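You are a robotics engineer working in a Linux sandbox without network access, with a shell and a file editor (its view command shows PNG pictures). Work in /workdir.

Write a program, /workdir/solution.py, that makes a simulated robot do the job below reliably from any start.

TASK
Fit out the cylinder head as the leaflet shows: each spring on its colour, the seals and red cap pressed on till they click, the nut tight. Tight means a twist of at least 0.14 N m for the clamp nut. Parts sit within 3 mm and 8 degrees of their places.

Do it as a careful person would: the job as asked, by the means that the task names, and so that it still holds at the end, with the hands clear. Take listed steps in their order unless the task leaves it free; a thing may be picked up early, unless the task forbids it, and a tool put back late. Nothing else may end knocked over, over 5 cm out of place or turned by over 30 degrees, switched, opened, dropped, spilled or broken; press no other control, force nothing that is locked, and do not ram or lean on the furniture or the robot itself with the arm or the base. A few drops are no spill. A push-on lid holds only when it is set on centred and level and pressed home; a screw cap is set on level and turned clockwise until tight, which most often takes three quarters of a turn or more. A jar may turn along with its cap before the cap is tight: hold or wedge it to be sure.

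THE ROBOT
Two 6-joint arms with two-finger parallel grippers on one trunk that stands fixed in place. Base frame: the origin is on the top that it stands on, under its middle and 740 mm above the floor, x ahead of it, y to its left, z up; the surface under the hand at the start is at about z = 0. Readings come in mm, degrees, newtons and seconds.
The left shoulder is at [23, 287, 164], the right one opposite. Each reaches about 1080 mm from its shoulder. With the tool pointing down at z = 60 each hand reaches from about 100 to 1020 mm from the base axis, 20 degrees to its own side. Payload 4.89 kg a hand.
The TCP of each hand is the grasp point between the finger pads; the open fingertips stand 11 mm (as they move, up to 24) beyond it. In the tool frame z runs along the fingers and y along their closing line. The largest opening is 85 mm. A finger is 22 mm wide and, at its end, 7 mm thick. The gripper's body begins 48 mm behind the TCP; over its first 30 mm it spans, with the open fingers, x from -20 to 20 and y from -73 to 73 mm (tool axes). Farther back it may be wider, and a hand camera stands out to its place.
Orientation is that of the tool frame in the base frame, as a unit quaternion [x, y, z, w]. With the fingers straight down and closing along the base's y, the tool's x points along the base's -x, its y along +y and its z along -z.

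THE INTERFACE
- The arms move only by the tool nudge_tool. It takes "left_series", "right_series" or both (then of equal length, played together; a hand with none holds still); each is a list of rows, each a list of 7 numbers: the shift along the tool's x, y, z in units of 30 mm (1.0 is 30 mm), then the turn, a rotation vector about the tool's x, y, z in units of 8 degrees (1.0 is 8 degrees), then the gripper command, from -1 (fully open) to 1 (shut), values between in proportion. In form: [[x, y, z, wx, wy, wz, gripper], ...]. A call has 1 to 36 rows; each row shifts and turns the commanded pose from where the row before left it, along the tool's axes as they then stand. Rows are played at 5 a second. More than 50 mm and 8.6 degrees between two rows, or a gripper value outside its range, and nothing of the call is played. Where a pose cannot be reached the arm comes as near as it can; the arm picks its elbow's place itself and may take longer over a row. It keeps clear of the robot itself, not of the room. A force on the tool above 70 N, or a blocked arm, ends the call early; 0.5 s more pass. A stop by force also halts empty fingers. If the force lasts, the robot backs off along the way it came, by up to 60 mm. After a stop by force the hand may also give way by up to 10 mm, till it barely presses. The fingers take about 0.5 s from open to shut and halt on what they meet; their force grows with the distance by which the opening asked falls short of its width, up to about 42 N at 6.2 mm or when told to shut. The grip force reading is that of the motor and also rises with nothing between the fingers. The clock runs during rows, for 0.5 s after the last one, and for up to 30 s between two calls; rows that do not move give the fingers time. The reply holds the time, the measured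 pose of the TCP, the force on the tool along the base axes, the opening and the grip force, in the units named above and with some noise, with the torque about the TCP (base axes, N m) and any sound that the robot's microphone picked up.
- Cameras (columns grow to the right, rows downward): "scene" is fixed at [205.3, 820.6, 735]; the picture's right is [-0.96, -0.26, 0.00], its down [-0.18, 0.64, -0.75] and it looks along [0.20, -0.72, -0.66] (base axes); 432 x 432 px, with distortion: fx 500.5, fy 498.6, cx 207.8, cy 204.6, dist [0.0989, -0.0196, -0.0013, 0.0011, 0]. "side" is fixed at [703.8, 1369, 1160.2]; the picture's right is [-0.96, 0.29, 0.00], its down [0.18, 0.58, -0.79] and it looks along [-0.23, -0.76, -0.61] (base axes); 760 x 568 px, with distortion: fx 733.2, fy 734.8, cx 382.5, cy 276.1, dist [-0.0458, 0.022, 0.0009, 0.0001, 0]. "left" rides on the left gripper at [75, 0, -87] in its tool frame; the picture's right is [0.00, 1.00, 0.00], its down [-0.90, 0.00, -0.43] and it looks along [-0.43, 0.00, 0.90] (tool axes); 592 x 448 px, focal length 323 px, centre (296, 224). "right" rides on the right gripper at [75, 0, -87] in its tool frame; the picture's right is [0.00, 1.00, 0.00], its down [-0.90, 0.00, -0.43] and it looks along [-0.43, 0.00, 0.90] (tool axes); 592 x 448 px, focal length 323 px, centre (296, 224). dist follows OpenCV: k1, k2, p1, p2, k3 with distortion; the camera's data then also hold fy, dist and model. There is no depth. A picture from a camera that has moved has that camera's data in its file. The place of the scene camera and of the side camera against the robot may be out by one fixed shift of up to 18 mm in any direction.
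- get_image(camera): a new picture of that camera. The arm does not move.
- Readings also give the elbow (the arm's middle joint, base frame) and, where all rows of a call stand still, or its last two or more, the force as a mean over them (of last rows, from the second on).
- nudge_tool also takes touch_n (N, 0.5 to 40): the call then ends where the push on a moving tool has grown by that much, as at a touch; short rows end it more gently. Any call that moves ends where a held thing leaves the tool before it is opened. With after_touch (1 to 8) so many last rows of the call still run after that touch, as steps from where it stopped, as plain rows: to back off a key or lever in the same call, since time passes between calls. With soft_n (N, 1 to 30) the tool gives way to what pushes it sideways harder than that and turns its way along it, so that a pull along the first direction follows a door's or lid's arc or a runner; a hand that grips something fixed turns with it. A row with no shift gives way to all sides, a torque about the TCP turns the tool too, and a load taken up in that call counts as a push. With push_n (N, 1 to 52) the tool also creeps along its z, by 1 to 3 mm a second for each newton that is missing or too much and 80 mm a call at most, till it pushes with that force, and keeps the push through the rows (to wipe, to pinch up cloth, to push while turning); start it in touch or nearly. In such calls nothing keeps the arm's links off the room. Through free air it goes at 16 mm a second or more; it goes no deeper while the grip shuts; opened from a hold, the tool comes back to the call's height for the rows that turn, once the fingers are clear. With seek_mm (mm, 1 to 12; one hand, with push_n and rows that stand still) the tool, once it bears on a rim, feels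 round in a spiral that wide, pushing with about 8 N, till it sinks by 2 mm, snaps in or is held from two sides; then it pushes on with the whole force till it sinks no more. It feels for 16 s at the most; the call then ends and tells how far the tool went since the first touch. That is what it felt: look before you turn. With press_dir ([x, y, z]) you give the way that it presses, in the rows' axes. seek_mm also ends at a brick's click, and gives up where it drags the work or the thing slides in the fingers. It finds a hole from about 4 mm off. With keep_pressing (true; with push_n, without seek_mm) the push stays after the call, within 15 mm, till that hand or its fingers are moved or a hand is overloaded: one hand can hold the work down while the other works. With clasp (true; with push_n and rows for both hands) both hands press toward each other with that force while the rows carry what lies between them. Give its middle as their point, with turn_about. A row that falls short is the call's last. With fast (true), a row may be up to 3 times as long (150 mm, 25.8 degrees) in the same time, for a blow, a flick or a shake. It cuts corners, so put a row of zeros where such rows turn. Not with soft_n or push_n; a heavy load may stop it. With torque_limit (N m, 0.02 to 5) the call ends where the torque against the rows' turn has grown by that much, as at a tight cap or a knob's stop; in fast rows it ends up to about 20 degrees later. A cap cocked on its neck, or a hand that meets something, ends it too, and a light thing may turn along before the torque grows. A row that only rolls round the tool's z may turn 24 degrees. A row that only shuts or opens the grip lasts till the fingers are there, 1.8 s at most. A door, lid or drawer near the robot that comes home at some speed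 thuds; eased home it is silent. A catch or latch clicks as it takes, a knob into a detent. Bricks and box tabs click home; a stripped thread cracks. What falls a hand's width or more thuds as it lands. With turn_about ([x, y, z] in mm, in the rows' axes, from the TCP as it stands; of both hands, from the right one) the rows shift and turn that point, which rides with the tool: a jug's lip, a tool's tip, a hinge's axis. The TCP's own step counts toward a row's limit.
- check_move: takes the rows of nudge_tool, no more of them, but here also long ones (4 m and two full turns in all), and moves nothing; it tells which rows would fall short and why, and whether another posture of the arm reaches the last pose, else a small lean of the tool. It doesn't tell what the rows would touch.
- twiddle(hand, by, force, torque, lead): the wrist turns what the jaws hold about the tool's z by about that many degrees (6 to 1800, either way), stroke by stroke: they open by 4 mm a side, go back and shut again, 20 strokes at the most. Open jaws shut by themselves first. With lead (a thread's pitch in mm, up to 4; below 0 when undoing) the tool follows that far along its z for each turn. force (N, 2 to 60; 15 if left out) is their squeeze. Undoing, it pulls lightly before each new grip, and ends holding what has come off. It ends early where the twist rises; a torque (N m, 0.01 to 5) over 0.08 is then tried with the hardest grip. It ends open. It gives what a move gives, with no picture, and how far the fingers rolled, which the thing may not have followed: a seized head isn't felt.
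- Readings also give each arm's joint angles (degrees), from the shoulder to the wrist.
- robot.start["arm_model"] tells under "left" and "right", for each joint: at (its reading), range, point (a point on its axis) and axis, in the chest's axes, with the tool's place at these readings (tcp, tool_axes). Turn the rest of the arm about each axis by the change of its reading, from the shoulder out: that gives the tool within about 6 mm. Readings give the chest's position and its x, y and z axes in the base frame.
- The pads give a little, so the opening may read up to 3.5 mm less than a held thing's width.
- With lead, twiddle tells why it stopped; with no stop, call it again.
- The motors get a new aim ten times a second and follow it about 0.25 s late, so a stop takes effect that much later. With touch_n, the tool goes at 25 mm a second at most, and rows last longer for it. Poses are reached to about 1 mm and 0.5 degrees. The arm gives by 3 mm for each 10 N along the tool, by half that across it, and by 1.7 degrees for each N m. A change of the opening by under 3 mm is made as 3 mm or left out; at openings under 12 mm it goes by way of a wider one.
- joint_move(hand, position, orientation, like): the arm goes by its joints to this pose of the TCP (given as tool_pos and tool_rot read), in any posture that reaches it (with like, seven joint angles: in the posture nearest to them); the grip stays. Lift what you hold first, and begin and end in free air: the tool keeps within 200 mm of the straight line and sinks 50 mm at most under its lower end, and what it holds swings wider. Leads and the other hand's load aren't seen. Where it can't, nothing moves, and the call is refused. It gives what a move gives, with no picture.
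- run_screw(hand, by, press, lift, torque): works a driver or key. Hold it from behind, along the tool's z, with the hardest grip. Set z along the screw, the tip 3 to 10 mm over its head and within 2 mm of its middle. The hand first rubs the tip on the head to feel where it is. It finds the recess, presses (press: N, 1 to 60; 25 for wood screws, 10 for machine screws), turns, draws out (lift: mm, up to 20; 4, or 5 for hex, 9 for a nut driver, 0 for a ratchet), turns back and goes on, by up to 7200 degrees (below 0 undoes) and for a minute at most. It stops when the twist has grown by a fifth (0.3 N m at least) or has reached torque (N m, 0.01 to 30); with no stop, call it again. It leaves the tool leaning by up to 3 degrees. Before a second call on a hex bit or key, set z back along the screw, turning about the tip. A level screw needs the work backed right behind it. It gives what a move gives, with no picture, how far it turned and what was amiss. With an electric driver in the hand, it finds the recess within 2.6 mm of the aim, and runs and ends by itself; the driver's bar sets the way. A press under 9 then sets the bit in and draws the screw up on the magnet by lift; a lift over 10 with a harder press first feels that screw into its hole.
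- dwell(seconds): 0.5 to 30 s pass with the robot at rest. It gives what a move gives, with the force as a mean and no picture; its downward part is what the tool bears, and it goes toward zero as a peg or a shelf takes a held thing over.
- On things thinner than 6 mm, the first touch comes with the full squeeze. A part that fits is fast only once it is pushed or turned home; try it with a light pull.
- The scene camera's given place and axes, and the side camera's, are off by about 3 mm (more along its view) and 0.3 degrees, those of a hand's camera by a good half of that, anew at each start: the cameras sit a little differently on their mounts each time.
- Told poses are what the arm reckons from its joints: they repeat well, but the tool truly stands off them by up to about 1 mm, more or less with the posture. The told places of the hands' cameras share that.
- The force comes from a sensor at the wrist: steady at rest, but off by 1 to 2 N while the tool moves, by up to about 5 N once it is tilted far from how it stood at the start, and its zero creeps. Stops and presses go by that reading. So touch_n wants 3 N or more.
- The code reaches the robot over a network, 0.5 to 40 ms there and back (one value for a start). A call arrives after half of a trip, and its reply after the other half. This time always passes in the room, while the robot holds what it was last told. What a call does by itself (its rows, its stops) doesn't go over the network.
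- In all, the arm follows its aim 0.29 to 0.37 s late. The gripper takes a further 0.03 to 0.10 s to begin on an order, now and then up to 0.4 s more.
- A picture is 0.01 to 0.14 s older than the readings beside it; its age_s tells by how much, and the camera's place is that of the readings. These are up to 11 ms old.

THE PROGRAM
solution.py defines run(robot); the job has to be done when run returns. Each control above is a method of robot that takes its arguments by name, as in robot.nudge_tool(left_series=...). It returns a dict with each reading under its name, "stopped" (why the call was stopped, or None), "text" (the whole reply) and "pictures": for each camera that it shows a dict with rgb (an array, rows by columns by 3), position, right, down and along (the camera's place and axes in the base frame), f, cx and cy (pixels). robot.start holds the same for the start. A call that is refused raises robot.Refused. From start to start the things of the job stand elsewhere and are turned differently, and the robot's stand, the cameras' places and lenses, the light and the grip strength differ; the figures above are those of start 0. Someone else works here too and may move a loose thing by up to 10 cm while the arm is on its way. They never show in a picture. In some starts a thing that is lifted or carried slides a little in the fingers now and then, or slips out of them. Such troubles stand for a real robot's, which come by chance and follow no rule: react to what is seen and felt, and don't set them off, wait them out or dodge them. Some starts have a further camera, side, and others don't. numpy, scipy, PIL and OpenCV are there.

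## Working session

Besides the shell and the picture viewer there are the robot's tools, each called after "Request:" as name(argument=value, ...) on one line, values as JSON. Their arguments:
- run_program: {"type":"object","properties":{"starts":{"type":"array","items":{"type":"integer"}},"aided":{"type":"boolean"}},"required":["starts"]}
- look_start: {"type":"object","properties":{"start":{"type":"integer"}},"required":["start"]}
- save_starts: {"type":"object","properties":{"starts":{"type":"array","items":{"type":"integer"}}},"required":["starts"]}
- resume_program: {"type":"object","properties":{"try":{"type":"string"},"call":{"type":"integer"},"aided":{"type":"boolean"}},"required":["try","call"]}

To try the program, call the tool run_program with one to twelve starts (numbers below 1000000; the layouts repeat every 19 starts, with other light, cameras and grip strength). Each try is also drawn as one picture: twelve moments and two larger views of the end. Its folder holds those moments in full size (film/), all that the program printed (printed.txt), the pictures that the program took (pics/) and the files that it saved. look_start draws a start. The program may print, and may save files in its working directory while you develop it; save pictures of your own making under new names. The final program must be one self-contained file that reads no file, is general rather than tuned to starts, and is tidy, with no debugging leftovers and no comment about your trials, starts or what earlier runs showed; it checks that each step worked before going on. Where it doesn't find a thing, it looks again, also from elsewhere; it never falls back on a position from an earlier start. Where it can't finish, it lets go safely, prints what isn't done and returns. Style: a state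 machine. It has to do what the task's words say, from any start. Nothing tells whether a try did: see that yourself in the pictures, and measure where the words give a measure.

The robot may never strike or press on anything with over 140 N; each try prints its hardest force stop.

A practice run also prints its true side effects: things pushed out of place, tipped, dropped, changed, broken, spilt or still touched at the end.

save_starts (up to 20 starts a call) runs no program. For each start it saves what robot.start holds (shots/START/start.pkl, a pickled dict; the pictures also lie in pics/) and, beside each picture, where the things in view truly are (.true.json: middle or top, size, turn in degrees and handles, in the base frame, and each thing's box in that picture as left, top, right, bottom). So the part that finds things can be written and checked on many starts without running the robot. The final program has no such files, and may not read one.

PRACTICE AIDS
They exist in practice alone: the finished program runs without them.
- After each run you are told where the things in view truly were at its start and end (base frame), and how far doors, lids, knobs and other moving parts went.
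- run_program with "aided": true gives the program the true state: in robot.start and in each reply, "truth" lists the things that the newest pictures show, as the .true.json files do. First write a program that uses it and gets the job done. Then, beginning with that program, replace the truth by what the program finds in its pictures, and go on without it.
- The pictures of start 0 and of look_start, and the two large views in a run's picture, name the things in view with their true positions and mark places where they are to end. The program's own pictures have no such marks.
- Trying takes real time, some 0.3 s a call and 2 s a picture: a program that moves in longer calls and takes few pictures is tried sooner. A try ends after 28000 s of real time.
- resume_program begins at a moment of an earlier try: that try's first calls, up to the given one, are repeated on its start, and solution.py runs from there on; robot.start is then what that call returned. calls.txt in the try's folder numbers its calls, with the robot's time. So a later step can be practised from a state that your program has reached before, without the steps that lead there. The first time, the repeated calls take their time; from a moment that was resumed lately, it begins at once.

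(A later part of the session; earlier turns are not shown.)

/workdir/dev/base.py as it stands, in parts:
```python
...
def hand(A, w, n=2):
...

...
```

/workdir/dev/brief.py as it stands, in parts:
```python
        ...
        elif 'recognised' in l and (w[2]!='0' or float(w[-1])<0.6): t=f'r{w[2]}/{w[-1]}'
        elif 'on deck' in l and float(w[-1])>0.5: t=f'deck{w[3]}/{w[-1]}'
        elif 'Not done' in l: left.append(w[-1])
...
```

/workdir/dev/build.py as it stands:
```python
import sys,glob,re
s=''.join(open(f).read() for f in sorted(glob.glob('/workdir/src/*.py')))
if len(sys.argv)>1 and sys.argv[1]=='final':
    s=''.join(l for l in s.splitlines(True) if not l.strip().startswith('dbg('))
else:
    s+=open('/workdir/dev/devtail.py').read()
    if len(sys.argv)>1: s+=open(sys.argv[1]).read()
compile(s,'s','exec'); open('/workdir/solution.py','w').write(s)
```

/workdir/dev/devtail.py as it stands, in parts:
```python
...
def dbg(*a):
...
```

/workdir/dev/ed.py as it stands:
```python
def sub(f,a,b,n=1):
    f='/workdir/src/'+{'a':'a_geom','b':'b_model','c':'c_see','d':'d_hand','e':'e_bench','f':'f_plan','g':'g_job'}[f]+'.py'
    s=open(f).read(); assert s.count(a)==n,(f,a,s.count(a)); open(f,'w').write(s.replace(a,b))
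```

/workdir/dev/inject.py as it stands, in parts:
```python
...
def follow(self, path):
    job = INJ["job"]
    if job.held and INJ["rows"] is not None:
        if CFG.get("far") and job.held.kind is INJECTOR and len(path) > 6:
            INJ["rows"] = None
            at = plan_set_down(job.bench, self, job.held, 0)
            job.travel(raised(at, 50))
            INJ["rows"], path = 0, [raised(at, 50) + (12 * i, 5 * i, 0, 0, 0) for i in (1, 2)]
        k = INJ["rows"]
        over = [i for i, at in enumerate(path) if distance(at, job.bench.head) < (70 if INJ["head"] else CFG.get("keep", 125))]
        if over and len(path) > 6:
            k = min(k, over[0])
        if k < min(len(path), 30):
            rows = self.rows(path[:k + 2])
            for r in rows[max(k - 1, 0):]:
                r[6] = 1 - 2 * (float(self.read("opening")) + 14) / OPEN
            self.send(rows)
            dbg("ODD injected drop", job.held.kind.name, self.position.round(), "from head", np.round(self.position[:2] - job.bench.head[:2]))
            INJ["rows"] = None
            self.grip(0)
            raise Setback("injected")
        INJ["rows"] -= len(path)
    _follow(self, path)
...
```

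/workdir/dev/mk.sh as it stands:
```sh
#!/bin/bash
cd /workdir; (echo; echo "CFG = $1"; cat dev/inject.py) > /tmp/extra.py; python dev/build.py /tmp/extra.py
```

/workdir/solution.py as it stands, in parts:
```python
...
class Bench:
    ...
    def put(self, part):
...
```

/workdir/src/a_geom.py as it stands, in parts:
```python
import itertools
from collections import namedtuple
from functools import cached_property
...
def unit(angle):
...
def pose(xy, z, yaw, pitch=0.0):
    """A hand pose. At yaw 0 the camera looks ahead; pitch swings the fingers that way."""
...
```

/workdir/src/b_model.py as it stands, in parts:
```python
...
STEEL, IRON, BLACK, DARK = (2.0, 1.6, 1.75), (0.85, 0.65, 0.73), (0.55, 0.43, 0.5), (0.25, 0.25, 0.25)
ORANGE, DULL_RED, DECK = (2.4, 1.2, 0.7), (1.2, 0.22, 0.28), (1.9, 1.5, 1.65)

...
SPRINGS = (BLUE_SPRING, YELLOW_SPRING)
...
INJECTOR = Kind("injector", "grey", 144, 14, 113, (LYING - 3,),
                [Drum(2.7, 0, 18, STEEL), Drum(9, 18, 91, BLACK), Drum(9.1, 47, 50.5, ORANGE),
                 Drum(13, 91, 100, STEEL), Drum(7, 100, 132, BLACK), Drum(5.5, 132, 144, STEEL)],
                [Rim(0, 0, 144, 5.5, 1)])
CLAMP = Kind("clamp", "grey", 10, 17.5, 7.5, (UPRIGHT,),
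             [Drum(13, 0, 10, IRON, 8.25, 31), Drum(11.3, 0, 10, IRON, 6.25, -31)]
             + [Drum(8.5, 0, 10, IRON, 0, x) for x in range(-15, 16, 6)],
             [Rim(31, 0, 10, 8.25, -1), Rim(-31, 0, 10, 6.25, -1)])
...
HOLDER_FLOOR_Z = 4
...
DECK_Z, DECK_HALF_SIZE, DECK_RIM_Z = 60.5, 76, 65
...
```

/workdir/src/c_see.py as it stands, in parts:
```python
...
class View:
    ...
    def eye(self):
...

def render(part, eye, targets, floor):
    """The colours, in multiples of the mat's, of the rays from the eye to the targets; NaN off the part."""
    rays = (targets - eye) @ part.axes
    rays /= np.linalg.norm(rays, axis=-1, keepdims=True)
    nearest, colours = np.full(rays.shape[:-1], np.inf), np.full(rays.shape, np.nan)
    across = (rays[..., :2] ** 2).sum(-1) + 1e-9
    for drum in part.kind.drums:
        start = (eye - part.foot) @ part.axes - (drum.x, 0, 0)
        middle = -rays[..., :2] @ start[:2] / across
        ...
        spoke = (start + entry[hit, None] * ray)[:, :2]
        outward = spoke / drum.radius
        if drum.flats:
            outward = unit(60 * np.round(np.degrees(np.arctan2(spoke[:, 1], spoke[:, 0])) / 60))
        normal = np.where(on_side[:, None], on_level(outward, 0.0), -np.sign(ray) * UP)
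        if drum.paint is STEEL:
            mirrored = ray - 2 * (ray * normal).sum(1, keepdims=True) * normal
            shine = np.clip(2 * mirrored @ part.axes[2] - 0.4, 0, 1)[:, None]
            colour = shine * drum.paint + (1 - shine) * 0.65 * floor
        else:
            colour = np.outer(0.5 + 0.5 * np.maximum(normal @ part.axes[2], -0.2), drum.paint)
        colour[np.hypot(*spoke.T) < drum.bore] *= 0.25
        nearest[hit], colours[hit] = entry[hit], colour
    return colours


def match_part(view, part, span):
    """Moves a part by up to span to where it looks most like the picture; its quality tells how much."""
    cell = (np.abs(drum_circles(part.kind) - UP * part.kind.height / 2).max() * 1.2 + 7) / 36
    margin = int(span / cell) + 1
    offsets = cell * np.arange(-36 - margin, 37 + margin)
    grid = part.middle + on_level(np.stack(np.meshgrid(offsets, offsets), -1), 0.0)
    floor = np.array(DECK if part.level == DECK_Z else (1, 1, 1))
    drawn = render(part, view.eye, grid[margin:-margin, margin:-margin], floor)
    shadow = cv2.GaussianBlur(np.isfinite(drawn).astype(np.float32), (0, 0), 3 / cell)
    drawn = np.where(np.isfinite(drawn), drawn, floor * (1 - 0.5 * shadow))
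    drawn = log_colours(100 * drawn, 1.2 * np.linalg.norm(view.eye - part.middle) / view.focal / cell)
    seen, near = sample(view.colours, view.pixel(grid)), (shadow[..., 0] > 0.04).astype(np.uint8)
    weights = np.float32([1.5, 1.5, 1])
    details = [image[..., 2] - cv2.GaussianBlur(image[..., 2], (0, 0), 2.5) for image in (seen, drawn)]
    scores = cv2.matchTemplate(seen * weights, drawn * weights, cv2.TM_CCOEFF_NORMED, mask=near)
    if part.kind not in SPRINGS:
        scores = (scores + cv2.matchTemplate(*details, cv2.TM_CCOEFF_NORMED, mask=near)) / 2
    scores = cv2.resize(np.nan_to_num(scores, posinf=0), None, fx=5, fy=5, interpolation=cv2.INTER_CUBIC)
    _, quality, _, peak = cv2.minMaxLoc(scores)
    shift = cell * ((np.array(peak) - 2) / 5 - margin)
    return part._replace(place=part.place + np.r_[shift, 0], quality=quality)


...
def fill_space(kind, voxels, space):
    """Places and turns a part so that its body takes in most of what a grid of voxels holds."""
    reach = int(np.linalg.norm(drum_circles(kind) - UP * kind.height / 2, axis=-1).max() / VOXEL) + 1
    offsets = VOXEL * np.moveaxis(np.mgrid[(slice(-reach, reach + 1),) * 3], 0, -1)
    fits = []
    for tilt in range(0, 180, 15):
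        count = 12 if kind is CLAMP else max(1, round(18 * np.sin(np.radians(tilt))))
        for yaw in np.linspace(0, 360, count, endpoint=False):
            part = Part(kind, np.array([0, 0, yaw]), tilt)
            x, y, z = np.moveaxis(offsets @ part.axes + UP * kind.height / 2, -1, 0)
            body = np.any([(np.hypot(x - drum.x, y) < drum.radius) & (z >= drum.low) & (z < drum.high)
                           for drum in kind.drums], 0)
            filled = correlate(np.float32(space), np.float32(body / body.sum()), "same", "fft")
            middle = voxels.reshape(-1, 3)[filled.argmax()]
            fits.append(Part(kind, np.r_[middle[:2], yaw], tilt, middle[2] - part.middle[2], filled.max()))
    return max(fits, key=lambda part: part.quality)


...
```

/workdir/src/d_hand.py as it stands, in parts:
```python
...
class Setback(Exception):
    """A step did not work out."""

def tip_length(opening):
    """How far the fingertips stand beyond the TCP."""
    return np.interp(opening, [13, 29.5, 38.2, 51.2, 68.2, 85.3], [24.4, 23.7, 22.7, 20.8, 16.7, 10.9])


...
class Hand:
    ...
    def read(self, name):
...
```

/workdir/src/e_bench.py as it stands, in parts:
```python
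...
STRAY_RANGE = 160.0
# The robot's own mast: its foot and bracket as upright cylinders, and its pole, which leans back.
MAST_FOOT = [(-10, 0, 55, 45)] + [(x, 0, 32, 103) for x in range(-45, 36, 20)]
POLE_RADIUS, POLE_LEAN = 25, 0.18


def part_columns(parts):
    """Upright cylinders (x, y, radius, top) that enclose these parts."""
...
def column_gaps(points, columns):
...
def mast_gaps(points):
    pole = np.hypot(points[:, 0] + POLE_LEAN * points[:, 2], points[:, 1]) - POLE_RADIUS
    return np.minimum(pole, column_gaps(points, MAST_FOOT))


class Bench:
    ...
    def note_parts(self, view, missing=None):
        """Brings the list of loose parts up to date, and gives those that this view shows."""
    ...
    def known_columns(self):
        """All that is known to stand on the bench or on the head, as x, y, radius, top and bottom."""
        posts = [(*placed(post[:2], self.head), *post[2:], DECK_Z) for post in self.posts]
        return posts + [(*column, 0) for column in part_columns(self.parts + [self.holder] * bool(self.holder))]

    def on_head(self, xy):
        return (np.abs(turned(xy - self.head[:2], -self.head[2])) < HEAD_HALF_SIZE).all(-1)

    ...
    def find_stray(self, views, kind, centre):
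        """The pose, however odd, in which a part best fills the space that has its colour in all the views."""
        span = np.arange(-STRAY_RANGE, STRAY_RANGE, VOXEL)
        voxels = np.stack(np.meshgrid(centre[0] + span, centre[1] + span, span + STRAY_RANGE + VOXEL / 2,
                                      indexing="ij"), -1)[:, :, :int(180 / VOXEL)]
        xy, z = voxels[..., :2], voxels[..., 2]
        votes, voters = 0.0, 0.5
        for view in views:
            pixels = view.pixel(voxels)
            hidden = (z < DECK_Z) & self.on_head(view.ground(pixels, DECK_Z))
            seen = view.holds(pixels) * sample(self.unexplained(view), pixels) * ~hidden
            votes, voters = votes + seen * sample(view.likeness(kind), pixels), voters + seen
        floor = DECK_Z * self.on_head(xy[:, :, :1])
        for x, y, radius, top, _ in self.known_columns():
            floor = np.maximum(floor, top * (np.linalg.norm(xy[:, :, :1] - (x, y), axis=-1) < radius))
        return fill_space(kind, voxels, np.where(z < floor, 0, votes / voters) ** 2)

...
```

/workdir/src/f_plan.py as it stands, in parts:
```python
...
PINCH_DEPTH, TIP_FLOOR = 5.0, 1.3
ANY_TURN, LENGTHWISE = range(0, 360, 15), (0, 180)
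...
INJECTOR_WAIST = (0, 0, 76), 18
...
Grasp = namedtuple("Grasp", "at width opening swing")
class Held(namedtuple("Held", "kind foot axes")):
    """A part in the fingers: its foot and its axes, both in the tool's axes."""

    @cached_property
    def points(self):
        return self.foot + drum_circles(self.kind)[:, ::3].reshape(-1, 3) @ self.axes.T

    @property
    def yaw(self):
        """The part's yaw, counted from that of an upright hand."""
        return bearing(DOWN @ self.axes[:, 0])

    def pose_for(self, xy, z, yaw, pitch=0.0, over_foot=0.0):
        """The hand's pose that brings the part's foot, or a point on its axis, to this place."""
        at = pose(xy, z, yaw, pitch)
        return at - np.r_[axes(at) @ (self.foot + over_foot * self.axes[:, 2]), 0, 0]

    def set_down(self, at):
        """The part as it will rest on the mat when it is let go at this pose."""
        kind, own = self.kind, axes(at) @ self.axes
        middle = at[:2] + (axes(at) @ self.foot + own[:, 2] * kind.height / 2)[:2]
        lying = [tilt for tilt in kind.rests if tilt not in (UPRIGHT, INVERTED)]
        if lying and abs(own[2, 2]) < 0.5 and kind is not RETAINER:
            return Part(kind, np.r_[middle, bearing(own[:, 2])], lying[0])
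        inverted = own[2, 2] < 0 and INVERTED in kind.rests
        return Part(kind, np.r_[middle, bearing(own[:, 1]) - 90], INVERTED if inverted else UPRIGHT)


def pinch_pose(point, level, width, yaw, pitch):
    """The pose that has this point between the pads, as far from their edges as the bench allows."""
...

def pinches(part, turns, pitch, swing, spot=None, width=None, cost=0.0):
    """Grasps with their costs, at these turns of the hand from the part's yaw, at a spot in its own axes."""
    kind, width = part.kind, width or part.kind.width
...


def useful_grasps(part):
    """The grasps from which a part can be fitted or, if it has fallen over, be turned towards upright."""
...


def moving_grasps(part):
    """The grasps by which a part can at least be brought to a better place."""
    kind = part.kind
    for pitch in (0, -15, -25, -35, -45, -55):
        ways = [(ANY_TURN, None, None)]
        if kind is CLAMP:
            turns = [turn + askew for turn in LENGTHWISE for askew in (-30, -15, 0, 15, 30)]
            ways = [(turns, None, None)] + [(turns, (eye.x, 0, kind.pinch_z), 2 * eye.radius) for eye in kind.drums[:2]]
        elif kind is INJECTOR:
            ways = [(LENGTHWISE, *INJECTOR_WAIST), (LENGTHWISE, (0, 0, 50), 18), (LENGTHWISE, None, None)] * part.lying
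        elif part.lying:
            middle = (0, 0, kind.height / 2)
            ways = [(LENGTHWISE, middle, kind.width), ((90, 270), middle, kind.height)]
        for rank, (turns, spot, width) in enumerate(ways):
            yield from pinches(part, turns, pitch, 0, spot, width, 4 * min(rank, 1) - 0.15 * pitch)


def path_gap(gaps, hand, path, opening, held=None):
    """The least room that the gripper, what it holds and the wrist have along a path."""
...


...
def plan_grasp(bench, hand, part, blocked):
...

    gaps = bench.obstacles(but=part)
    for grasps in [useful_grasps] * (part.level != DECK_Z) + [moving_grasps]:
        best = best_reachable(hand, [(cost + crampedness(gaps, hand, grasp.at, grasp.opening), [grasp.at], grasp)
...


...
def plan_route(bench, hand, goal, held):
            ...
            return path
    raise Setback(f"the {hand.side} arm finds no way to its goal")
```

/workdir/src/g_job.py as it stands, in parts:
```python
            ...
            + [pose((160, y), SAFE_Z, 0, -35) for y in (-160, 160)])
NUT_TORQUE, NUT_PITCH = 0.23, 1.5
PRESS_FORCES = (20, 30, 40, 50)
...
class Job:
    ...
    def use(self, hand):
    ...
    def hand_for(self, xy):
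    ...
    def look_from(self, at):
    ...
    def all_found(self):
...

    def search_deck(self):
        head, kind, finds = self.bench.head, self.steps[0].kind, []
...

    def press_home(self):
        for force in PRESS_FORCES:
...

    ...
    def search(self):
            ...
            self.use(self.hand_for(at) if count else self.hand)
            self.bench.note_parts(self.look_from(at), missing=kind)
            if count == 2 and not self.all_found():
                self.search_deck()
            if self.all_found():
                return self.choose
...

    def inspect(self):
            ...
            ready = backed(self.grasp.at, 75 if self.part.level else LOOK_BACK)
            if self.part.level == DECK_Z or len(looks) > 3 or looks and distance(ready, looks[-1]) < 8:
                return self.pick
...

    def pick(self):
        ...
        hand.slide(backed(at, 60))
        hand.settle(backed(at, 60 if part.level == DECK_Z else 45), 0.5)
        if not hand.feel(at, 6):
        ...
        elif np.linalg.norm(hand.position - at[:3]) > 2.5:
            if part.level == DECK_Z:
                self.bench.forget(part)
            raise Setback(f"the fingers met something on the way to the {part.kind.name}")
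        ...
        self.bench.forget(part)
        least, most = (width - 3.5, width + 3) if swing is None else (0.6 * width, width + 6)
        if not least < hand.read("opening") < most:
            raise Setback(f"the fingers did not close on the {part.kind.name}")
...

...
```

```bash
cd /workdir/dev && python - <<'E'
from ed import sub
# mast as columns
sub('e','''# The robot's own mast: its foot and bracket as upright cylinders, and its pole, which leans back.
MAST_FOOT = [(-10, 0, 55, 45)] + [(x, 0, 32, 103) for x in range(-45, 36, 20)]
POLE_RADIUS, POLE_LEAN = 25, 0.18
''','''# The robot's own mast as upright cylinders: its foot, its bracket, and its pole, which leans back.
MAST = ([(-10, 0, 55, 45)] + [(x, 0, 32, 103) for x in range(-45, 36, 20)]
        + [(-0.18 * z, 0, 25, z + 50) for z in range(100, 800, 100)])
''')
sub('e','''    pole = np.hypot(points[:, 0] + POLE_LEAN * points[:, 2], points[:, 1]) - POLE_RADIUS
    return np.minimum(pole, column_gaps(points, MAST_FOOT))
''','''    return column_gaps(points, MAST)
''')
sub('e',"        return posts + [(*column, 0) for column in part_columns(self.parts + [self.holder] * bool(self.holder))]",
"        return posts + [(*column, 0) for column in MAST + part_columns(self.parts + [self.holder] * bool(self.holder))]")
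sub('e',"def on_head(self, xy)","def over_head(self, xy)"); sub('e',"self.on_head(","self.over_head(",2)
sub('b','''    @cached_property
    def axes(self):''','''    @property
    def stray(self):
        """Whether it is neither flat on the mat nor in the holder."""
        return self.level not in (0, HOLDER_FLOOR_Z)

    @cached_property
    def axes(self):''')
sub('b',", DECK = (2.4, 1.2, 0.7), (1.2, 0.22, 0.28), (1.9, 1.5, 1.65)"," = (2.4, 1.2, 0.7), (1.2, 0.22, 0.28)")
sub('c',"yaw], tilt, middle[2] - part.middle[2], filled.max()))","yaw], tilt, max(middle[2] - part.middle[2], 0.1), filled.max()))")
sub('c',"def render(part, eye, targets, floor):","def render(part, eye, targets):")
sub('c',"(1 - shine) * 0.65 * floor","(1 - shine) * 0.65")
sub('c','''    floor = np.array(DECK if part.level == DECK_Z else (1, 1, 1))
    drawn = render(part, view.eye, grid[margin:-margin, margin:-margin], floor)
''','''    drawn = render(part, view.eye, grid[margin:-margin, margin:-margin])
''')
sub('c',"floor * (1 - 0.5 * shadow)","1 - 0.5 * shadow")
s=open('../src/f_plan.py').read()
i,j=s.index('def pinches'),s.index('def useful_grasps')
s=s[:i]+'''def pinches(part, turns, pitch, swing, spot=None, width=None, by_ends=False):
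    """Grasps with their costs, at these turns of the hand from the part's yaw, at a spot in its own axes."""
    kind, width = part.kind, width or part.kind.width
    point, length = part.points(spot or (0, 0, kind.pinch_z)), part.axes[:, 0 if kind is CLAMP else 2]
    point[2] = max(point[2], part.level + PINCH_DEPTH)
    for turn, aside in itertools.product(turns, (0, -6, 6) if swing == 0 else (0,)):
        yaw = part.place[2] + turn
        along = np.degrees(np.arcsin(min(1, abs(length[:2] @ unit(yaw + 90)))))
        askew = 90 - along if by_ends else along
        if askew < 32:
            at = pinch_pose(point + np.r_[aside * unit(yaw), 0], part.level, width, yaw, pitch)
            for play, crowding in ((14, 0), (7, 3)):
                yield Grasp(at, width, width + play + 0.6 * askew, swing), crowding + 0.3 * askew + 0.7 * abs(aside)


'''+s[j:]
i,j=s.index('def moving_grasps'),s.index('def path_gap')
s=s[:i]+'''def moving_grasps(part):
    """The grasps by which a part can at least be brought to a better place."""
    kind, middle = part.kind, (0, 0, part.kind.height / 2)
    if kind is CLAMP:
        holds = [(None, None)] + [((eye.x, 0, kind.pinch_z), 2 * eye.radius) for eye in kind.drums[:2]]
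    elif kind is INJECTOR:
        holds = [INJECTOR_WAIST, ((0, 0, 50), 18), (None, None)]
    elif part.lying:
        holds = [(middle, None), (middle, kind.height, True)]
        holds += [((0, 0, share * kind.height), None) for share in (0.25, 0.75) if kind in SPRINGS]
    else:
        holds = [(None, None)]
    for pitch, (rank, hold) in itertools.product((0, 15, -15, 25, -25, -35, -45, -55), enumerate(holds)):
        for grasp, cost in pinches(part, ANY_TURN, pitch, 0, *hold):
            yield grasp, cost + 4 * min(rank, 1) + 0.15 * abs(pitch)


'''+s[j:]
open('../src/f_plan.py','w').write(s)
sub('f',"[useful_grasps] * (part.level != DECK_Z) + [moving_grasps]","[moving_grasps] if part.stray else [useful_grasps, moving_grasps]")
s=open('../src/g_job.py').read()
i,j=s.index('    def search_deck'),s.index('    def press_home')
s=s[:i]+'''    def search_around(self, centre):
        """Looks at a place from all sides, for a part that has come to rest on or against something."""
        self.use(self.hand_for(centre))
        heading, views = self.hand.heading(pose(centre, 0, 0)), []
        for twist, back in RING:
            with contextlib.suppress(NoWay):
                views.append(self.look_from(pose(centre - back * unit(heading + twist), 290, heading + twist)))
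        part = self.bench.find_stray(views, self.steps[0].kind, centre) if len(views) > 2 else None
        dbg("stray", len(views), *([part.tilt, part.middle, part.place[2], part.quality] if part else []))
        if part and part.quality > 0.4:
            self.bench.put(part)

'''+s[j:]
open('../src/g_job.py','w').write(s)
sub('g',"NUT_TORQUE,","RING = [(-140, 150), (-70, 150), (0, 150), (0, 0), (70, 150), (140, 150)]\nNUT_TORQUE,") if False else None
sub('g',"NUT_TORQUE, NUT_PITCH =","RING = [(-140, 150), (-70, 150), (0, 150), (0, 0), (70, 150), (140, 150)]\nNUT_TORQUE, NUT_PITCH =")
sub('g','''            self.bench.note_parts(self.look_from(at), missing=kind)
            if count == 2 and not self.all_found():
                self.search_deck()
''','''            with contextlib.suppress(NoWay):
                self.bench.note_parts(self.look_from(at), missing=kind)
            if count == 3 and not self.all_found():
                self.search_around(self.bench.head[:2])
            if count == 6 and not self.all_found():
                self.search_around(self.part.place[:2] if self.part else start[:2])
''')
sub('g',"if self.part.level == DECK_Z or len(looks)","if self.part.stray or len(looks)")
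sub('g',"60 if part.level == DECK_Z else 45","60 if part.stray else 45")
sub('g',"            if part.level == DECK_Z:\n","            if part.stray:\n")
sub('g','''        least, most = (width - 3.5, width + 3) if swing is None else (0.6 * width, width + 6)
''','''        least, most = (width - 3.5, width + 3) if swing is None else (0.6 * width, width + 6) if swing else (9, opening)
''')
sub('d','''def tip_length''','''class NoWay(Setback):
    """The arm can't get to a pose; it has not moved."""


def tip_length''')
sub('f','raise Setback(f"the {hand.side} arm finds no way','raise NoWay(f"the {hand.side} arm finds no way')
sub('a',"import itertools\n","import contextlib\nimport itertools\n")
E
grep -n "DECK_Z" ../src/g_job.py ../src/f_plan.py; awk '$1>535 && $1<560' ../runs/030_start1/dbg.txt | cut -c1-170
sed -i "s|elif 'on deck' in l and float(w\[-1\])>0.5: t=f'deck{w\[3\]}/{w\[-1\]}'|elif ' stray ' in l: t=n+':'+' '.join(w[1:]).replace('[ ','[')|" brief.py
```

```text
537 set down at [ 163.79  139.2    30.28 -178.97  -55.  ]
541 put down [ 0.41 -0.4  -0.38  0.15 -0.28]
544 state choose yellow spring
544 state inspect yellow spring
549 plan yellow spring [ 180.44  139.64 -178.96] 0 Grasp(at=array([180.44, 139.64,  45.53, -73.96,   0.  ]), width=31, opening=45.0, swing=None)
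549 PRINT Setback: the left arm finds no way to its goal
549 state recover yellow spring
551 state choose yellow spring
551 state inspect yellow spring
557 plan yellow spring [ 180.44  139.64 -178.96] 0 Grasp(at=array([ 180.44,  139.64,   45.53, -133.96,    0.  ]), width=31, opening=45.0, swing=None)
557 PRINT Setback: the left arm finds no way to its goal
557 state recover yellow spring
559 state choose yellow spring
559 state inspect yellow spring
```

```bash
cd /workdir && dev/mk.sh '{"p":{"seal":0.0,"blue spring":1,"yellow spring":1,"retainer":1,"injector":1},"head":1,"most":1}'; sed -i 's|over = \[i for i, at in enumerate(path) if distance(at, job.bench.head) < (70 if|over = [i for i, at in enumerate(path) if distance(at, job.bench.head) < (85 if|' dev/inject.py;  dev/mk.sh '{"p":{"seal":0.0,"blue spring":1,"yellow spring":1,"retainer":1,"injector":1},"head":1,"most":1}'
```

```text
(no output)
```

Request:
run_program(starts=[5,11,15,2,16], aided=true)

```text
start 5: the program ran to its end; ended at 2223 s after 1680 calls; force stops 0; side effects: vh spring2 was dropped, not set down; vh injector was dropped, not set down; vh spring1 was dropped, not set down; picture: runs/031_start5/film.png
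truly, at the start (base frame, mm): inlet spring middle [308.0, 405.0, 22.0], turned -31.0 degrees; valve retainer middle [182.0, 343.0, 6.0], turned -66.0 degrees; inlet spring middle [330.0, 106.0, 22.0], turned 74.0 degrees; valve retainer middle [451.0, -47.0, 6.0], turned 115.0 degrees; exhaust spring middle [289.0, 267.0, 22.0], turned 91.0 degrees; valve retainer middle [464.0, 41.0, 6.0], turned 66.0 degrees; exhaust spring middle [456.0, 191.0, 22.0], turned 64.0 degrees; valve retainer middle [435.0, 363.0, 6.0], turned -123.0 degrees; pencil injector middle [400.0, -240.0, 76.0], turned -90.0 degrees; injector clamp middle [173.0, 36.0, 5.0], turned 173.0 degrees; stem seal middle [219.0, 76.0, 8.0], turned 119.0 degrees; stem seal middle [171.0, -219.0, 8.0], turned -149.0 degrees; stem seal middle [110.0, -287.0, 8.0], turned -69.0 degrees; stem seal middle [191.0, -375.0, 8.0], turned 116.0 degrees; clamp nut middle [294.0, -318.0, 7.0], turned -100.0 degrees; injector cap middle [253.0, -292.0, 9.0], turned 18.0 degrees
truly, at the end (base frame, mm): inlet spring middle [352.0, -15.0, 82.0], turned -61.0 degrees; valve retainer middle [288.0, -15.0, 104.0], turned -47.0 degrees; inlet spring middle [288.0, -15.0, 82.0], turned -176.0 degrees; valve retainer middle [351.0, -15.0, 104.0], turned -68.0 degrees; exhaust spring middle [288.0, -85.0, 82.0], turned 101.0 degrees; valve retainer middle [288.0, -85.0, 104.0], turned -79.0 degrees; exhaust spring middle [352.0, -85.0, 82.0], turned 76.0 degrees; valve retainer middle [353.0, -85.0, 104.0], turned 39.0 degrees; pencil injector middle [568.0, -311.0, 12.0], turned 74.0 degrees; injector clamp middle [173.0, 36.0, 5.0], turned 173.0 degrees; stem seal middle [352.0, -15.0, 77.0], turned 143.0 degrees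; stem seal middle [352.0, -85.0, 77.0], turned 178.0 degrees; stem seal middle [288.0, -15.0, 77.0], turned -45.0 degrees; stem seal middle [288.0, -85.0, 77.0], turned 141.0 degrees; clamp nut middle [294.0, -318.0, 7.0], turned -100.0 degrees; injector cap middle [253.0, -292.0, 9.0], turned 18.0 degrees

start 11: the program ran to its end; ended at 2003 s after 1559 calls; force stops 0; side effects: none; picture: runs/031_start11/film.png
truly, at the start (base frame, mm): inlet spring middle [352.0, 171.0, 22.0], turned 146.0 degrees; valve retainer middle [419.0, 427.0, 6.0], turned 163.0 degrees; inlet spring middle [204.0, 237.0, 22.0], turned 171.0 degrees; valve retainer middle [341.0, 339.0, 6.0], turned 38.0 degrees; exhaust spring middle [238.0, 472.0, 22.0], turned -34.0 degrees; valve retainer middle [316.0, 246.0, 6.0], turned -54.0 degrees; exhaust spring middle [363.0, 486.0, 22.0], turned 77.0 degrees; valve retainer middle [424.0, 262.0, 6.0], turned -168.0 degrees; pencil injector middle [450.0, -190.0, 76.0], turned -90.0 degrees; injector clamp middle [322.0, -119.0, 5.0], turned 91.0 degrees; stem seal middle [237.0, -332.0, 8.0], turned 144.0 degrees; stem seal middle [350.0, -214.0, 8.0], turned -74.0 degrees; stem seal middle [196.0, -102.0, 8.0], turned -75.0 degrees; stem seal middle [444.0, -130.0, 8.0], turned 172.0 degrees; clamp nut middle [545.0, -234.0, 7.0], turned 19.0 degrees; injector cap middle [229.0, -415.0, 9.0], turned -70.0 degrees
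truly, at the end (base frame, mm): inlet spring middle [402.0, 35.0, 82.0], turned 52.0 degrees; valve retainer middle [338.0, 35.0, 104.0], turned 141.0 degrees; inlet spring middle [338.0, 35.0, 82.0], turned 47.0 degrees; valve retainer middle [402.0, -35.0, 104.0], turned 171.0 degrees; exhaust spring middle [402.0, -35.0, 82.0], turned -75.0 degrees; valve retainer middle [338.0, -35.0, 104.0], turned -156.0 degrees; exhaust spring middle [338.0, -35.0, 82.0], turned 46.0 degrees; valve retainer middle [402.0, 35.0, 104.0], turned -166.0 degrees; pencil injector middle [370.0, 0.0, 82.0], turned 146.0 degrees; injector clamp middle [209.0, -127.0, 5.0], turned 96.0 degrees; stem seal middle [338.0, -35.0, 77.0], turned 146.0 degrees; stem seal middle [338.0, 35.0, 77.0], turned -92.0 degrees; stem seal middle [402.0, -35.0, 77.0], turned 0.0 degrees; clamp nut middle [544.0, -236.0, 7.0], turned 30.0 degrees; injector cap middle [229.0, -415.0, 9.0], turned -70.0 degrees; parts carton middle [710.0, 680.0, 35.0], turned -93.0 degrees

start 15: the program ran to its end; ended at 1590 s after 1260 calls; force stops 0; side effects: none; picture: runs/031_start15/film.png
truly, at the start (base frame, mm): inlet spring middle [424.0, 143.0, 22.0], turned -152.0 degrees; valve retainer middle [193.0, 22.0, 6.0], turned -174.0 degrees; inlet spring middle [120.0, 237.0, 22.0], turned 96.0 degrees; valve retainer middle [460.0, 246.0, 6.0], turned 45.0 degrees; exhaust spring middle [193.0, -71.0, 22.0], turned -179.0 degrees; valve retainer middle [195.0, 344.0, 6.0], turned 45.0 degrees; exhaust spring middle [364.0, 184.0, 22.0], turned 109.0 degrees; valve retainer middle [204.0, 151.0, 6.0], turned -70.0 degrees; pencil injector middle [450.0, -190.0, 76.0],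 turned -90.0 degrees; injector clamp middle [560.0, -58.0, 5.0], turned -49.0 degrees; stem seal middle [449.0, -392.0, 8.0], turned 53.0 degrees; stem seal middle [399.0, -406.0, 8.0], turned 153.0 degrees; stem seal middle [428.0, -255.0, 8.0], turned 175.0 degrees; stem seal middle [261.0, -112.0, 8.0], turned 91.0 degrees; clamp nut middle [377.0, -270.0, 7.0], turned -24.0 degrees; injector cap middle [186.0, -226.0, 9.0], turned -93.0 degrees
truly, at the end (base frame, mm): inlet spring middle [402.0, 35.0, 82.0], turned -31.0 degrees; valve retainer middle [337.0, -35.0, 104.0], turned 4.0 degrees; inlet spring middle [338.0, 35.0, 82.0], turned -31.0 degrees; valve retainer middle [402.0, -35.0, 104.0], turned -167.0 degrees; exhaust spring middle [402.0, -35.0, 82.0], turned 76.0 degrees; valve retainer middle [402.0, 35.0, 104.0], turned 48.0 degrees; exhaust spring middle [338.0, -35.0, 82.0], turned 78.0 degrees; valve retainer middle [339.0, 35.0, 104.0], turned -35.0 degrees; pencil injector middle [370.0, 0.0, 82.0], turned 132.0 degrees; injector clamp middle [560.0, -58.0, 5.0], turned -49.0 degrees; stem seal middle [338.0, 35.0, 77.0], turned 71.0 degrees; stem seal middle [402.0, 35.0, 77.0], turned 179.0 degrees; stem seal middle [402.0, -35.0, 77.0], turned -138.0 degrees; stem seal middle [338.0, -35.0, 77.0], turned 47.0 degrees; clamp nut middle [381.0, -295.0, 7.0], turned 26.0 degrees; injector cap middle [186.0, -226.0, 9.0], turned -93.0 degrees

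start 2: the program ran to its end; ended at 1465 s after 1063 calls; force stops 0; side effects: vh spring1 was dropped, not set down; vh spring0 was dropped, not set down; vh spring2 was dropped, not set down; picture: runs/031_start2/film.png
truly, at the start (base frame, mm): inlet spring middle [253.0, 203.0, 22.0], turned 101.0 degrees; valve retainer middle [345.0, 182.0, 6.0], turned -170.0 degrees; inlet spring middle [160.0, 8.0, 22.0], turned -176.0 degrees; valve retainer middle [281.0, 397.0, 6.0], turned -115.0 degrees; exhaust spring middle [324.0, 116.0, 22.0], turned 10.0 degrees; valve retainer middle [144.0, 76.0, 6.0], turned 137.0 degrees; exhaust spring middle [345.0, 274.0, 22.0], turned -31.0 degrees; valve retainer middle [139.0, 220.0, 6.0], turned -77.0 degrees; pencil injector middle [400.0, -240.0, 76.0], turned -90.0 degrees; injector clamp middle [440.0, -453.0, 5.0], turned -178.0 degrees; stem seal middle [253.0, -234.0, 8.0], turned 104.0 degrees; stem seal middle [290.0, -175.0, 8.0], turned -140.0 degrees; stem seal middle [567.0, -192.0, 8.0], turned 142.0 degrees; stem seal middle [275.0, -326.0, 8.0], turned -106.0 degrees; clamp nut middle [347.0, -288.0, 7.0], turned -88.0 degrees; injector cap middle [110.0, -168.0, 9.0], turned -158.0 degrees
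truly, at the end (base frame, mm): inlet spring middle [288.0, -15.0, 82.0], turned -163.0 degrees; valve retainer middle [352.0, -15.0, 104.0], turned -150.0 degrees; inlet spring middle [352.0, -15.0, 82.0], turned -73.0 degrees; valve retainer middle [319.0, -10.0, 66.0], turned 127.0 degrees; exhaust spring middle [288.0, -86.0, 82.0], turned -177.0 degrees; valve retainer middle [105.0, 42.0, 6.0], turned 161.0 degrees; exhaust spring middle [353.0, -85.0, 82.0], turned -25.0 degrees; valve retainer middle [139.0, 220.0, 6.0], turned -77.0 degrees; pencil injector middle [400.0, -240.0, 76.0], turned -90.0 degrees; injector clamp middle [440.0, -453.0, 5.0], turned -178.0 degrees; stem seal middle [288.0, -15.0, 77.0], turned 85.0 degrees; stem seal middle [352.0, -15.0, 77.0], turned 128.0 degrees; stem seal middle [288.0, -85.0, 77.0], turned 147.0 degrees; stem seal middle [352.0, -85.0, 77.0], turned -105.0 degrees; clamp nut middle [347.0, -288.0, 7.0], turned -88.0 degrees; injector cap middle [110.0, -168.0, 9.0], turned -158.0 degrees

start 16: the program ran to its end; ended at 1655 s after 1261 calls; force stops 0; side effects: none; picture: runs/031_start16/film.png
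truly, at the start (base frame, mm): inlet spring middle [375.0, 339.0, 22.0], turned -53.0 degrees; valve retainer middle [251.0, 193.0, 6.0], turned 49.0 degrees; inlet spring middle [267.0, 259.0, 22.0], turned 142.0 degrees; valve retainer middle [169.0, 121.0, 6.0], turned -166.0 degrees; exhaust spring middle [152.0, 226.0, 22.0], turned -60.0 degrees; valve retainer middle [227.0, 79.0, 6.0], turned -41.0 degrees; exhaust spring middle [445.0, 228.0, 22.0], turned 114.0 degrees; valve retainer middle [542.0, 164.0, 6.0], turned 83.0 degrees; pencil injector middle [450.0, -190.0, 76.0], turned -90.0 degrees; injector clamp middle [196.0, -406.0, 5.0], turned 106.0 degrees; stem seal middle [502.0, -107.0, 8.0], turned -28.0 degrees; stem seal middle [215.0, -61.0, 8.0], turned 110.0 degrees; stem seal middle [560.0, -150.0, 8.0], turned 87.0 degrees; stem seal middle [215.0, -251.0, 8.0], turned -170.0 degrees; clamp nut middle [418.0, -144.0, 7.0], turned 91.0 degrees; injector cap middle [439.0, -294.0, 9.0], turned 71.0 degrees
truly, at the end (base frame, mm): inlet spring middle [402.0, 35.0, 82.0], turned 34.0 degrees; valve retainer middle [338.0, -35.0, 104.0], turned -68.0 degrees; inlet spring middle [338.0, 34.0, 82.0], turned 45.0 degrees; valve retainer middle [402.0, 34.0, 104.0], turned -120.0 degrees; exhaust spring middle [402.0, -35.0, 82.0], turned -54.0 degrees; valve retainer middle [402.0, -36.0, 104.0], turned 154.0 degrees; exhaust spring middle [338.0, -36.0, 82.0], turned 39.0 degrees; valve retainer middle [337.0, 34.0, 104.0], turned 98.0 degrees; pencil injector middle [370.0, 0.0, 82.0], turned 31.0 degrees; injector clamp middle [196.0, -406.0, 5.0], turned 106.0 degrees; stem seal middle [402.0, -35.0, 77.0], turned -35.0 degrees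; stem seal middle [402.0, 35.0, 77.0], turned 76.0 degrees; stem seal middle [338.0, -35.0, 77.0], turned 106.0 degrees; stem seal middle [338.0, 35.0, 77.0], turned 167.0 degrees; clamp nut middle [418.0, -144.0, 7.0], turned 91.0 degrees; injector cap middle [439.0, -294.0, 9.0], turned 71.0 degrees
```

```bash
cd /workdir; python dev/brief.py 031 300
```

```text
031_start2 LEFT 4 retainer put_d 
  268 DROP blue spring [283 -18 215] from head [-37 33] searc r90/0.79 put_d r90/0.84 
  318 SLIP pick searc r90/0.8 put_d 
  348 SLIP put_down searc r90/0.78 put_d 
  437 DROP blue spring [291 5 202] from head [-30 56] searc 
  498 DROP yellow spring [347 7 184] from head [28 58] searc r90/0.83 put_d r90/0.85 r90/0.84 put_d 
  620 DROP yellow spring [336 -4 190] from head [16 47] searc 
  677 DROP retainer [287 -1 164] from head [-32 50] searc put_d 
  785 DROP retainer [303 2 187] from head [-17 53] searc 828:stray 6 165 [321.99 -9.62 67.5 ] 216.0 0.72 <830 inspect: the retainer is out of reach> searc 866:stray 6 165 [321.99 -9.62 67.5 ] 216.0 0.72 <869 inspect: the retainer is out of reach> searc 905:stray 6 165 [321.99 -9.62 67.5 ] 216.0 0.71
031_start5 LEFT 1 injector <115 pick: the fingers did not close on the seal> searc put_d 
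  340 DROP blue spring [351 3 197] from head [32 52] searc 
  408 DROP blue spring [316 27 183] from head [-4 77] searc 
  470 DROP yellow spring [360 -15 192] from head [40 35] searc 
  534 DROP yellow spring [327 -6 186] from head [8 44] searc r90/0.83 put_d 
  639 DROP retainer [350 -15 190] from head [31 35] searc 
  704 DROP retainer [353 -2 176] from head [34 48] searc put_d r180/0.8 r180/0.65 
  809 SLIP pick searc r180/0.73 r180/0.72 put_d r90/0.33 
  868 DROP retainer [350 8 162] from head [31 58] searc r180/0.76 r180/0.69 put_d r90/0.37 r180/0.9 r180/0.81 
  971 SLIP pick searc r180/0.8 r180/0.74 put_d 
  1004 SLIP put_down searc r180/0.73 r180/0.61 put_d r90/0.15 
  1071 DROP retainer [364 -5 161] from head [45 44] searc 
  1148 DROP injector [345 -86 278] from head [25 -36] searc r87/0.74 r87/0.77 <1171 pick: the fingers did not close on the injector> searc r87/0.76 
  1197 SLIP pick searc r87/0.76 r87/0.78 put_d r87/0.71 r87/0.74 put_d r87/0.74 r87/0.77 put_d r87/0.72 r87/0.79 put_d r87/0.73 r87/0.8 put_d r87/0.72 r87/0.78 put_d r87/0.75 r87/0.79 put_d r87/0.72 r87/0.77 put_d r87/0.75 r87/0.8 put_d r87/0.73 r87/0.79 put_d r87/0.77 r87/0.79 put_d r87/0.73 r87/0.
031_start11 DONE put_d 
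  187 SLIP pick searc r180/0.85 r180/0.86 put_d r94/0.81 put_d 
  379 SLIP pick searc r90/0.81 <404 pick: the fingers did not close on the blue spring> searc 
  430 SLIP pick searc r90/0.8 put_d r90/0.76 put_d r90/0.76 put_d 
  575 DROP blue spring [317 30 216] from head [-53 30] searc r90/0.73 
  603 SLIP pick searc r90/0.76 put_d r90/0.81 put_d 
  727 SLIP pick searc 
  757 SLIP pick searc r90/0.84 put_d r90/0.82 put_d 
  881 DROP yellow spring [402 38 195] from head [33 37] searc r90/0.82 put_d 
  932 SLIP pick searc r90/0.82 r90/0.83 put_d 
  1025 DROP retainer [402 36 193] from head [32 36] 
  1090 DROP retainer [340 57 181] from head [-30 56] r180/0.85 r180/0.74 put_d r90/0.1 
  1192 DROP retainer [427 28 171] from head [57 27] r180/0.85 r180/0.8 put_d r90/0.24 
  1288 DROP retainer [386 44 178] from head [16 44] r0/0.52 put_d r0/0.57 <1340 pick: the fingers did not close on the retainer> searc r180/0.5 <1371 pick: the fingers did not close on the retainer> searc 
  1451 DROP injector [395 -36 280] from head [25 -37] searc r87/0.71 put_d r87/0.74 stand
031_start15 DONE 
  257 DROP blue spring [409 60 189] from head [38 60] searc r90/0.75 put_d 
  387 DROP blue spring [347 57 202] from head [-23 56] searc r90/0.77 put_d r90/0.81 put_d 
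  505 DROP yellow spring [398 58 187] from head [28 58] searc 
  576 DROP yellow spring [378 66 170] from head [8 66] searc r90/0.83 put_d 
  677 DROP retainer [402 37 192] from head [32 36] searc put_d 
  775 DROP retainer [337 34 192] from head [-33 34] searc 814:stray 6 135 [290.91 74.58 76.5 ] 332.31 0.73 put_d 
  903 DROP retainer [312 -23 215] from head [-59 -23] searc put_d 
  1006 DROP retainer [319 -32 186] from head [-51 -33] searc r180/0.85 r180/0.72 put_d r90/0.33 
  1105 DROP injector [394 -36 279] from head [24 -36] searc 1146:stray 6 150 [503.85 64.79 103.5 ] 40.0 0.15 1180:stray 6 90 [365.75 -89.07 67.5 ] 0.0 0.15 r87/0.73 r87/0.76 stand
031_start16 DONE put_d 
  265 SLIP carry 
  265 DROP blue spring [410 247 145] from head [41 247] searc r90/0.81 put_d 
  352 DROP blue spring [336 34 211] from head [-33 34] searc r90/0.74 put_d r90/0.84 put_d 
  462 DROP yellow spring [427 27 188] from head [57 27] searc put_d r90/0.82 r90/0.8 put_d 
  589 DROP yellow spring [397 37 185] from head [27 37] searc r90/0.86 put_d 
  674 DROP retainer [370 65 171] from head [0 65] searc 
  743 DROP retainer [338 34 192] from head [-32 35] searc 
  804 DROP retainer [364 70 164] from head [-6 71] searc r180/0.84 r180/0.76 put_d 
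  838 SLIP put_down searc r180/0.84 r180/0.81 put_d <885 put_down: the right arm fell short of its goal> <887 recover: the right arm fell short of its goal> <898 inspect: the right arm finds no way to its goal> r180/0.23 
  978 DROP retainer [413 24 174] from head [44 24] searc 1018:stray 6 165 [473.21 -15.83 9.37] 72.0 0.65 put_d r180/0.73 put_d r90/0.34 
  1126 DROP injector [393 -36 279] from head [23 -36] searc 1161:stray 6 105 [395.58 -21.7 115.5 ] 105.88 0.44 put_d r87/0.75 r87/0.76 stand
```

```bash
cd /workdir; for s in 11 5 2 16; do echo "== $s"; grep -B4 "stopped:.*left the tool" runs/031_start$s/dbg.txt | grep "plan\|gripped\|stopped:" | sed 's/Grasp(at=array//; s/nudge_tool stopped in//; s/: the .*//; s/: what.*//' | cut -c1-150 | awk '/plan/{p=$0} /gripped/{g=$0} /stopped/{print p; print "     " g "   " $0; p="";g=""}'; done; grep "felt\|heard: thud\|put down" runs/031_start5/dbg.txt | awk '$1>300 && $1<640' | cut -c1-90
```

```text
== 11
171 plan seal [ 196.16 -102.31   54.32] 0 ([ 196.16, -102.31,   26.73,  399.32,    0.  ]), width=17, opening=np.float64(31.0), swing=None)
     186 gripped [-0.96 -0.29 -0.53] 16.7 38.6 [ 0.3  0.3 -0.1]   187    stopped:  row 7 (right hand)
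363 plan blue spring [351.43 171.98 120.47] 0 ([351.43, 171.98,  45.53, 345.47,   0.  ]), width=31, opening=np.float64(45.0), swing=None)
     378 gripped [-0.13  0.82 -0.23] 30.8 39.1 [-0.2  0.   0.1]   379    stopped:  row 6 (left hand)
414 plan blue spring [203.91 238.26  81.88] 0 ([208.32, 236.38,  44.9 , 336.88, -15.  ]), width=31, opening=np.float64(45.0), swing=0)
     429 gripped [-0.12 -0.58 -0.2 ] 30.4 38.5 [-1.2  0.5  0.5]   430    stopped:  row 6 (left hand)
596 plan blue spring [134.82  97.66 148.08] 90 ([134.82,  97.66,  34.13, 328.08,   0.  ]), width=31, opening=np.float64(45.0), swing=0)
     602 gripped [-0.02  0.24 -0.13] 30.8 38.9 [-0.1  0.2  0.8]   603    stopped:  row 6 (left hand)
715 plan yellow spring [362.38 486.05  85.8 ] 0 ([362.38, 486.05,  45.53, 400.8 ,   0.  ]), width=31, opening=np.float64(45.0), swing=None)
     726 gripped [-0.08 -0.25 -0.03] 31.2 39.1 [0.1 0.4 0.3]   727    stopped:  row 6 (left hand)
741 plan yellow spring [237.61 471.76 146.86] 0 ([241.89, 473.93,  44.9 , 386.86, -15.  ]), width=31, opening=np.float64(45.0), swing=0)
     756 gripped [-0.29 -0.33  0.1 ] 31.2 38.9 [-0.3  0.9  1.8]   757    stopped:  row 7 (left hand)
921 plan yellow spring [ 535.62  446.06 -229.09] 0 ([535.62, 446.06,  45.53,  25.91,   0.  ]), width=31, opening=np.float64(45.0), swing=None)
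     931 gripped [ 0.08 -0.16 -0.03] 31.2 38.8 [0.3 0.3 1. ]   932    stopped:  row 7 (left hand)
== 5
797 plan retainer [369.13 142.38 137.75] 180 ([364.61, 143.36,  25.67, 347.75,  33.  ]), width=31.5, opening=np.float64(45.5), swing=-100)
     808 gripped [ 0.19  0.14 -0.27] 30.8 42.0 [ 0.2 -1.3  0.9]   809    stopped:  row 6 (left hand)
958 plan retainer [459.56   6.8  142.18] 180 ([461.35,  11.06,  25.67, 247.18,  33.  ]), width=31.5, opening=np.float64(45.50000000000001), swing=-100
     970 gripped [1.45 1.14 5.53] 19.2 41.2 [-1.4  2.5 12.4]   971    stopped:  row 3 (left hand)

     999 gripped [-0.46  0.37  0.1 ] 31.3 41.3 [-2.5 -2.   1. ]   1004    stopped:  row 22 (left hand)
1181 plan injector [ 327.44 -248.67  296.6 ] 87 ([ 333.26, -260.3 ,   29.14,  476.6 ,   28.  ]), width=18, opening=np.float64(32.00000000000003), swin
     1196 gripped [-0.06  0.4   0.76] 18.4 41.4 [-1.3 -1.4  1.1]   1197    stopped:  row 5 (right hand)
== 2
306 plan blue spring [510.67 -99.99 173.21] 90 ([ 513.48, -100.32,   32.39,  173.21,   25.  ]), width=31, opening=np.float64(45.0), swing=-80)
     317 gripped [-0.18 -0.48  0.01] 30.4 38.8 [-0.8 -0.8  0.4]   318    stopped:  row 6 (right hand)

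     343 gripped [-0.77  0.18  0.41] 31.2 38.6 [-0.5 -0.7  0.3]   348    stopped:  row 12 (right hand)
== 16
250 plan blue spring [375.53 338.86 104.51] 0 ([375.53, 338.86,  45.53, 374.51,   0.  ]), width=31, opening=np.float64(45.0), swing=None)
     262 gripped [ 0.17  0.14 -0.03] 31.1 38.5 [0.  0.  1.2]   265    stopped:  row 6 (left hand)

     833 gripped [ 0.14 -0.27  0.13] 30.8 38.5 [ 0.2 -0.5  2.7]   838    stopped:  row 7 (left hand)
301 felt [ 0.28  0.25 24.1 ] [ 0.4 -0.8  0.2]
375 felt [ 0.16  0.21 -0.29] [-0.6  0.3  1.6]
443 felt [-0.28 -0.51 -0.3 ] [ 0.3 -0.3  1.2]
470    heard: thud
504 felt [-0.48 -0.73  0.  ] [-0.6  1.   0.8]
567 put down [-0.22  0.7  -0.03 -0.26  0.2 ]
602 felt [ 0.48  0.31 -0.2 ] [-0.7 -0.5  0.8]
639    heard: thud
```

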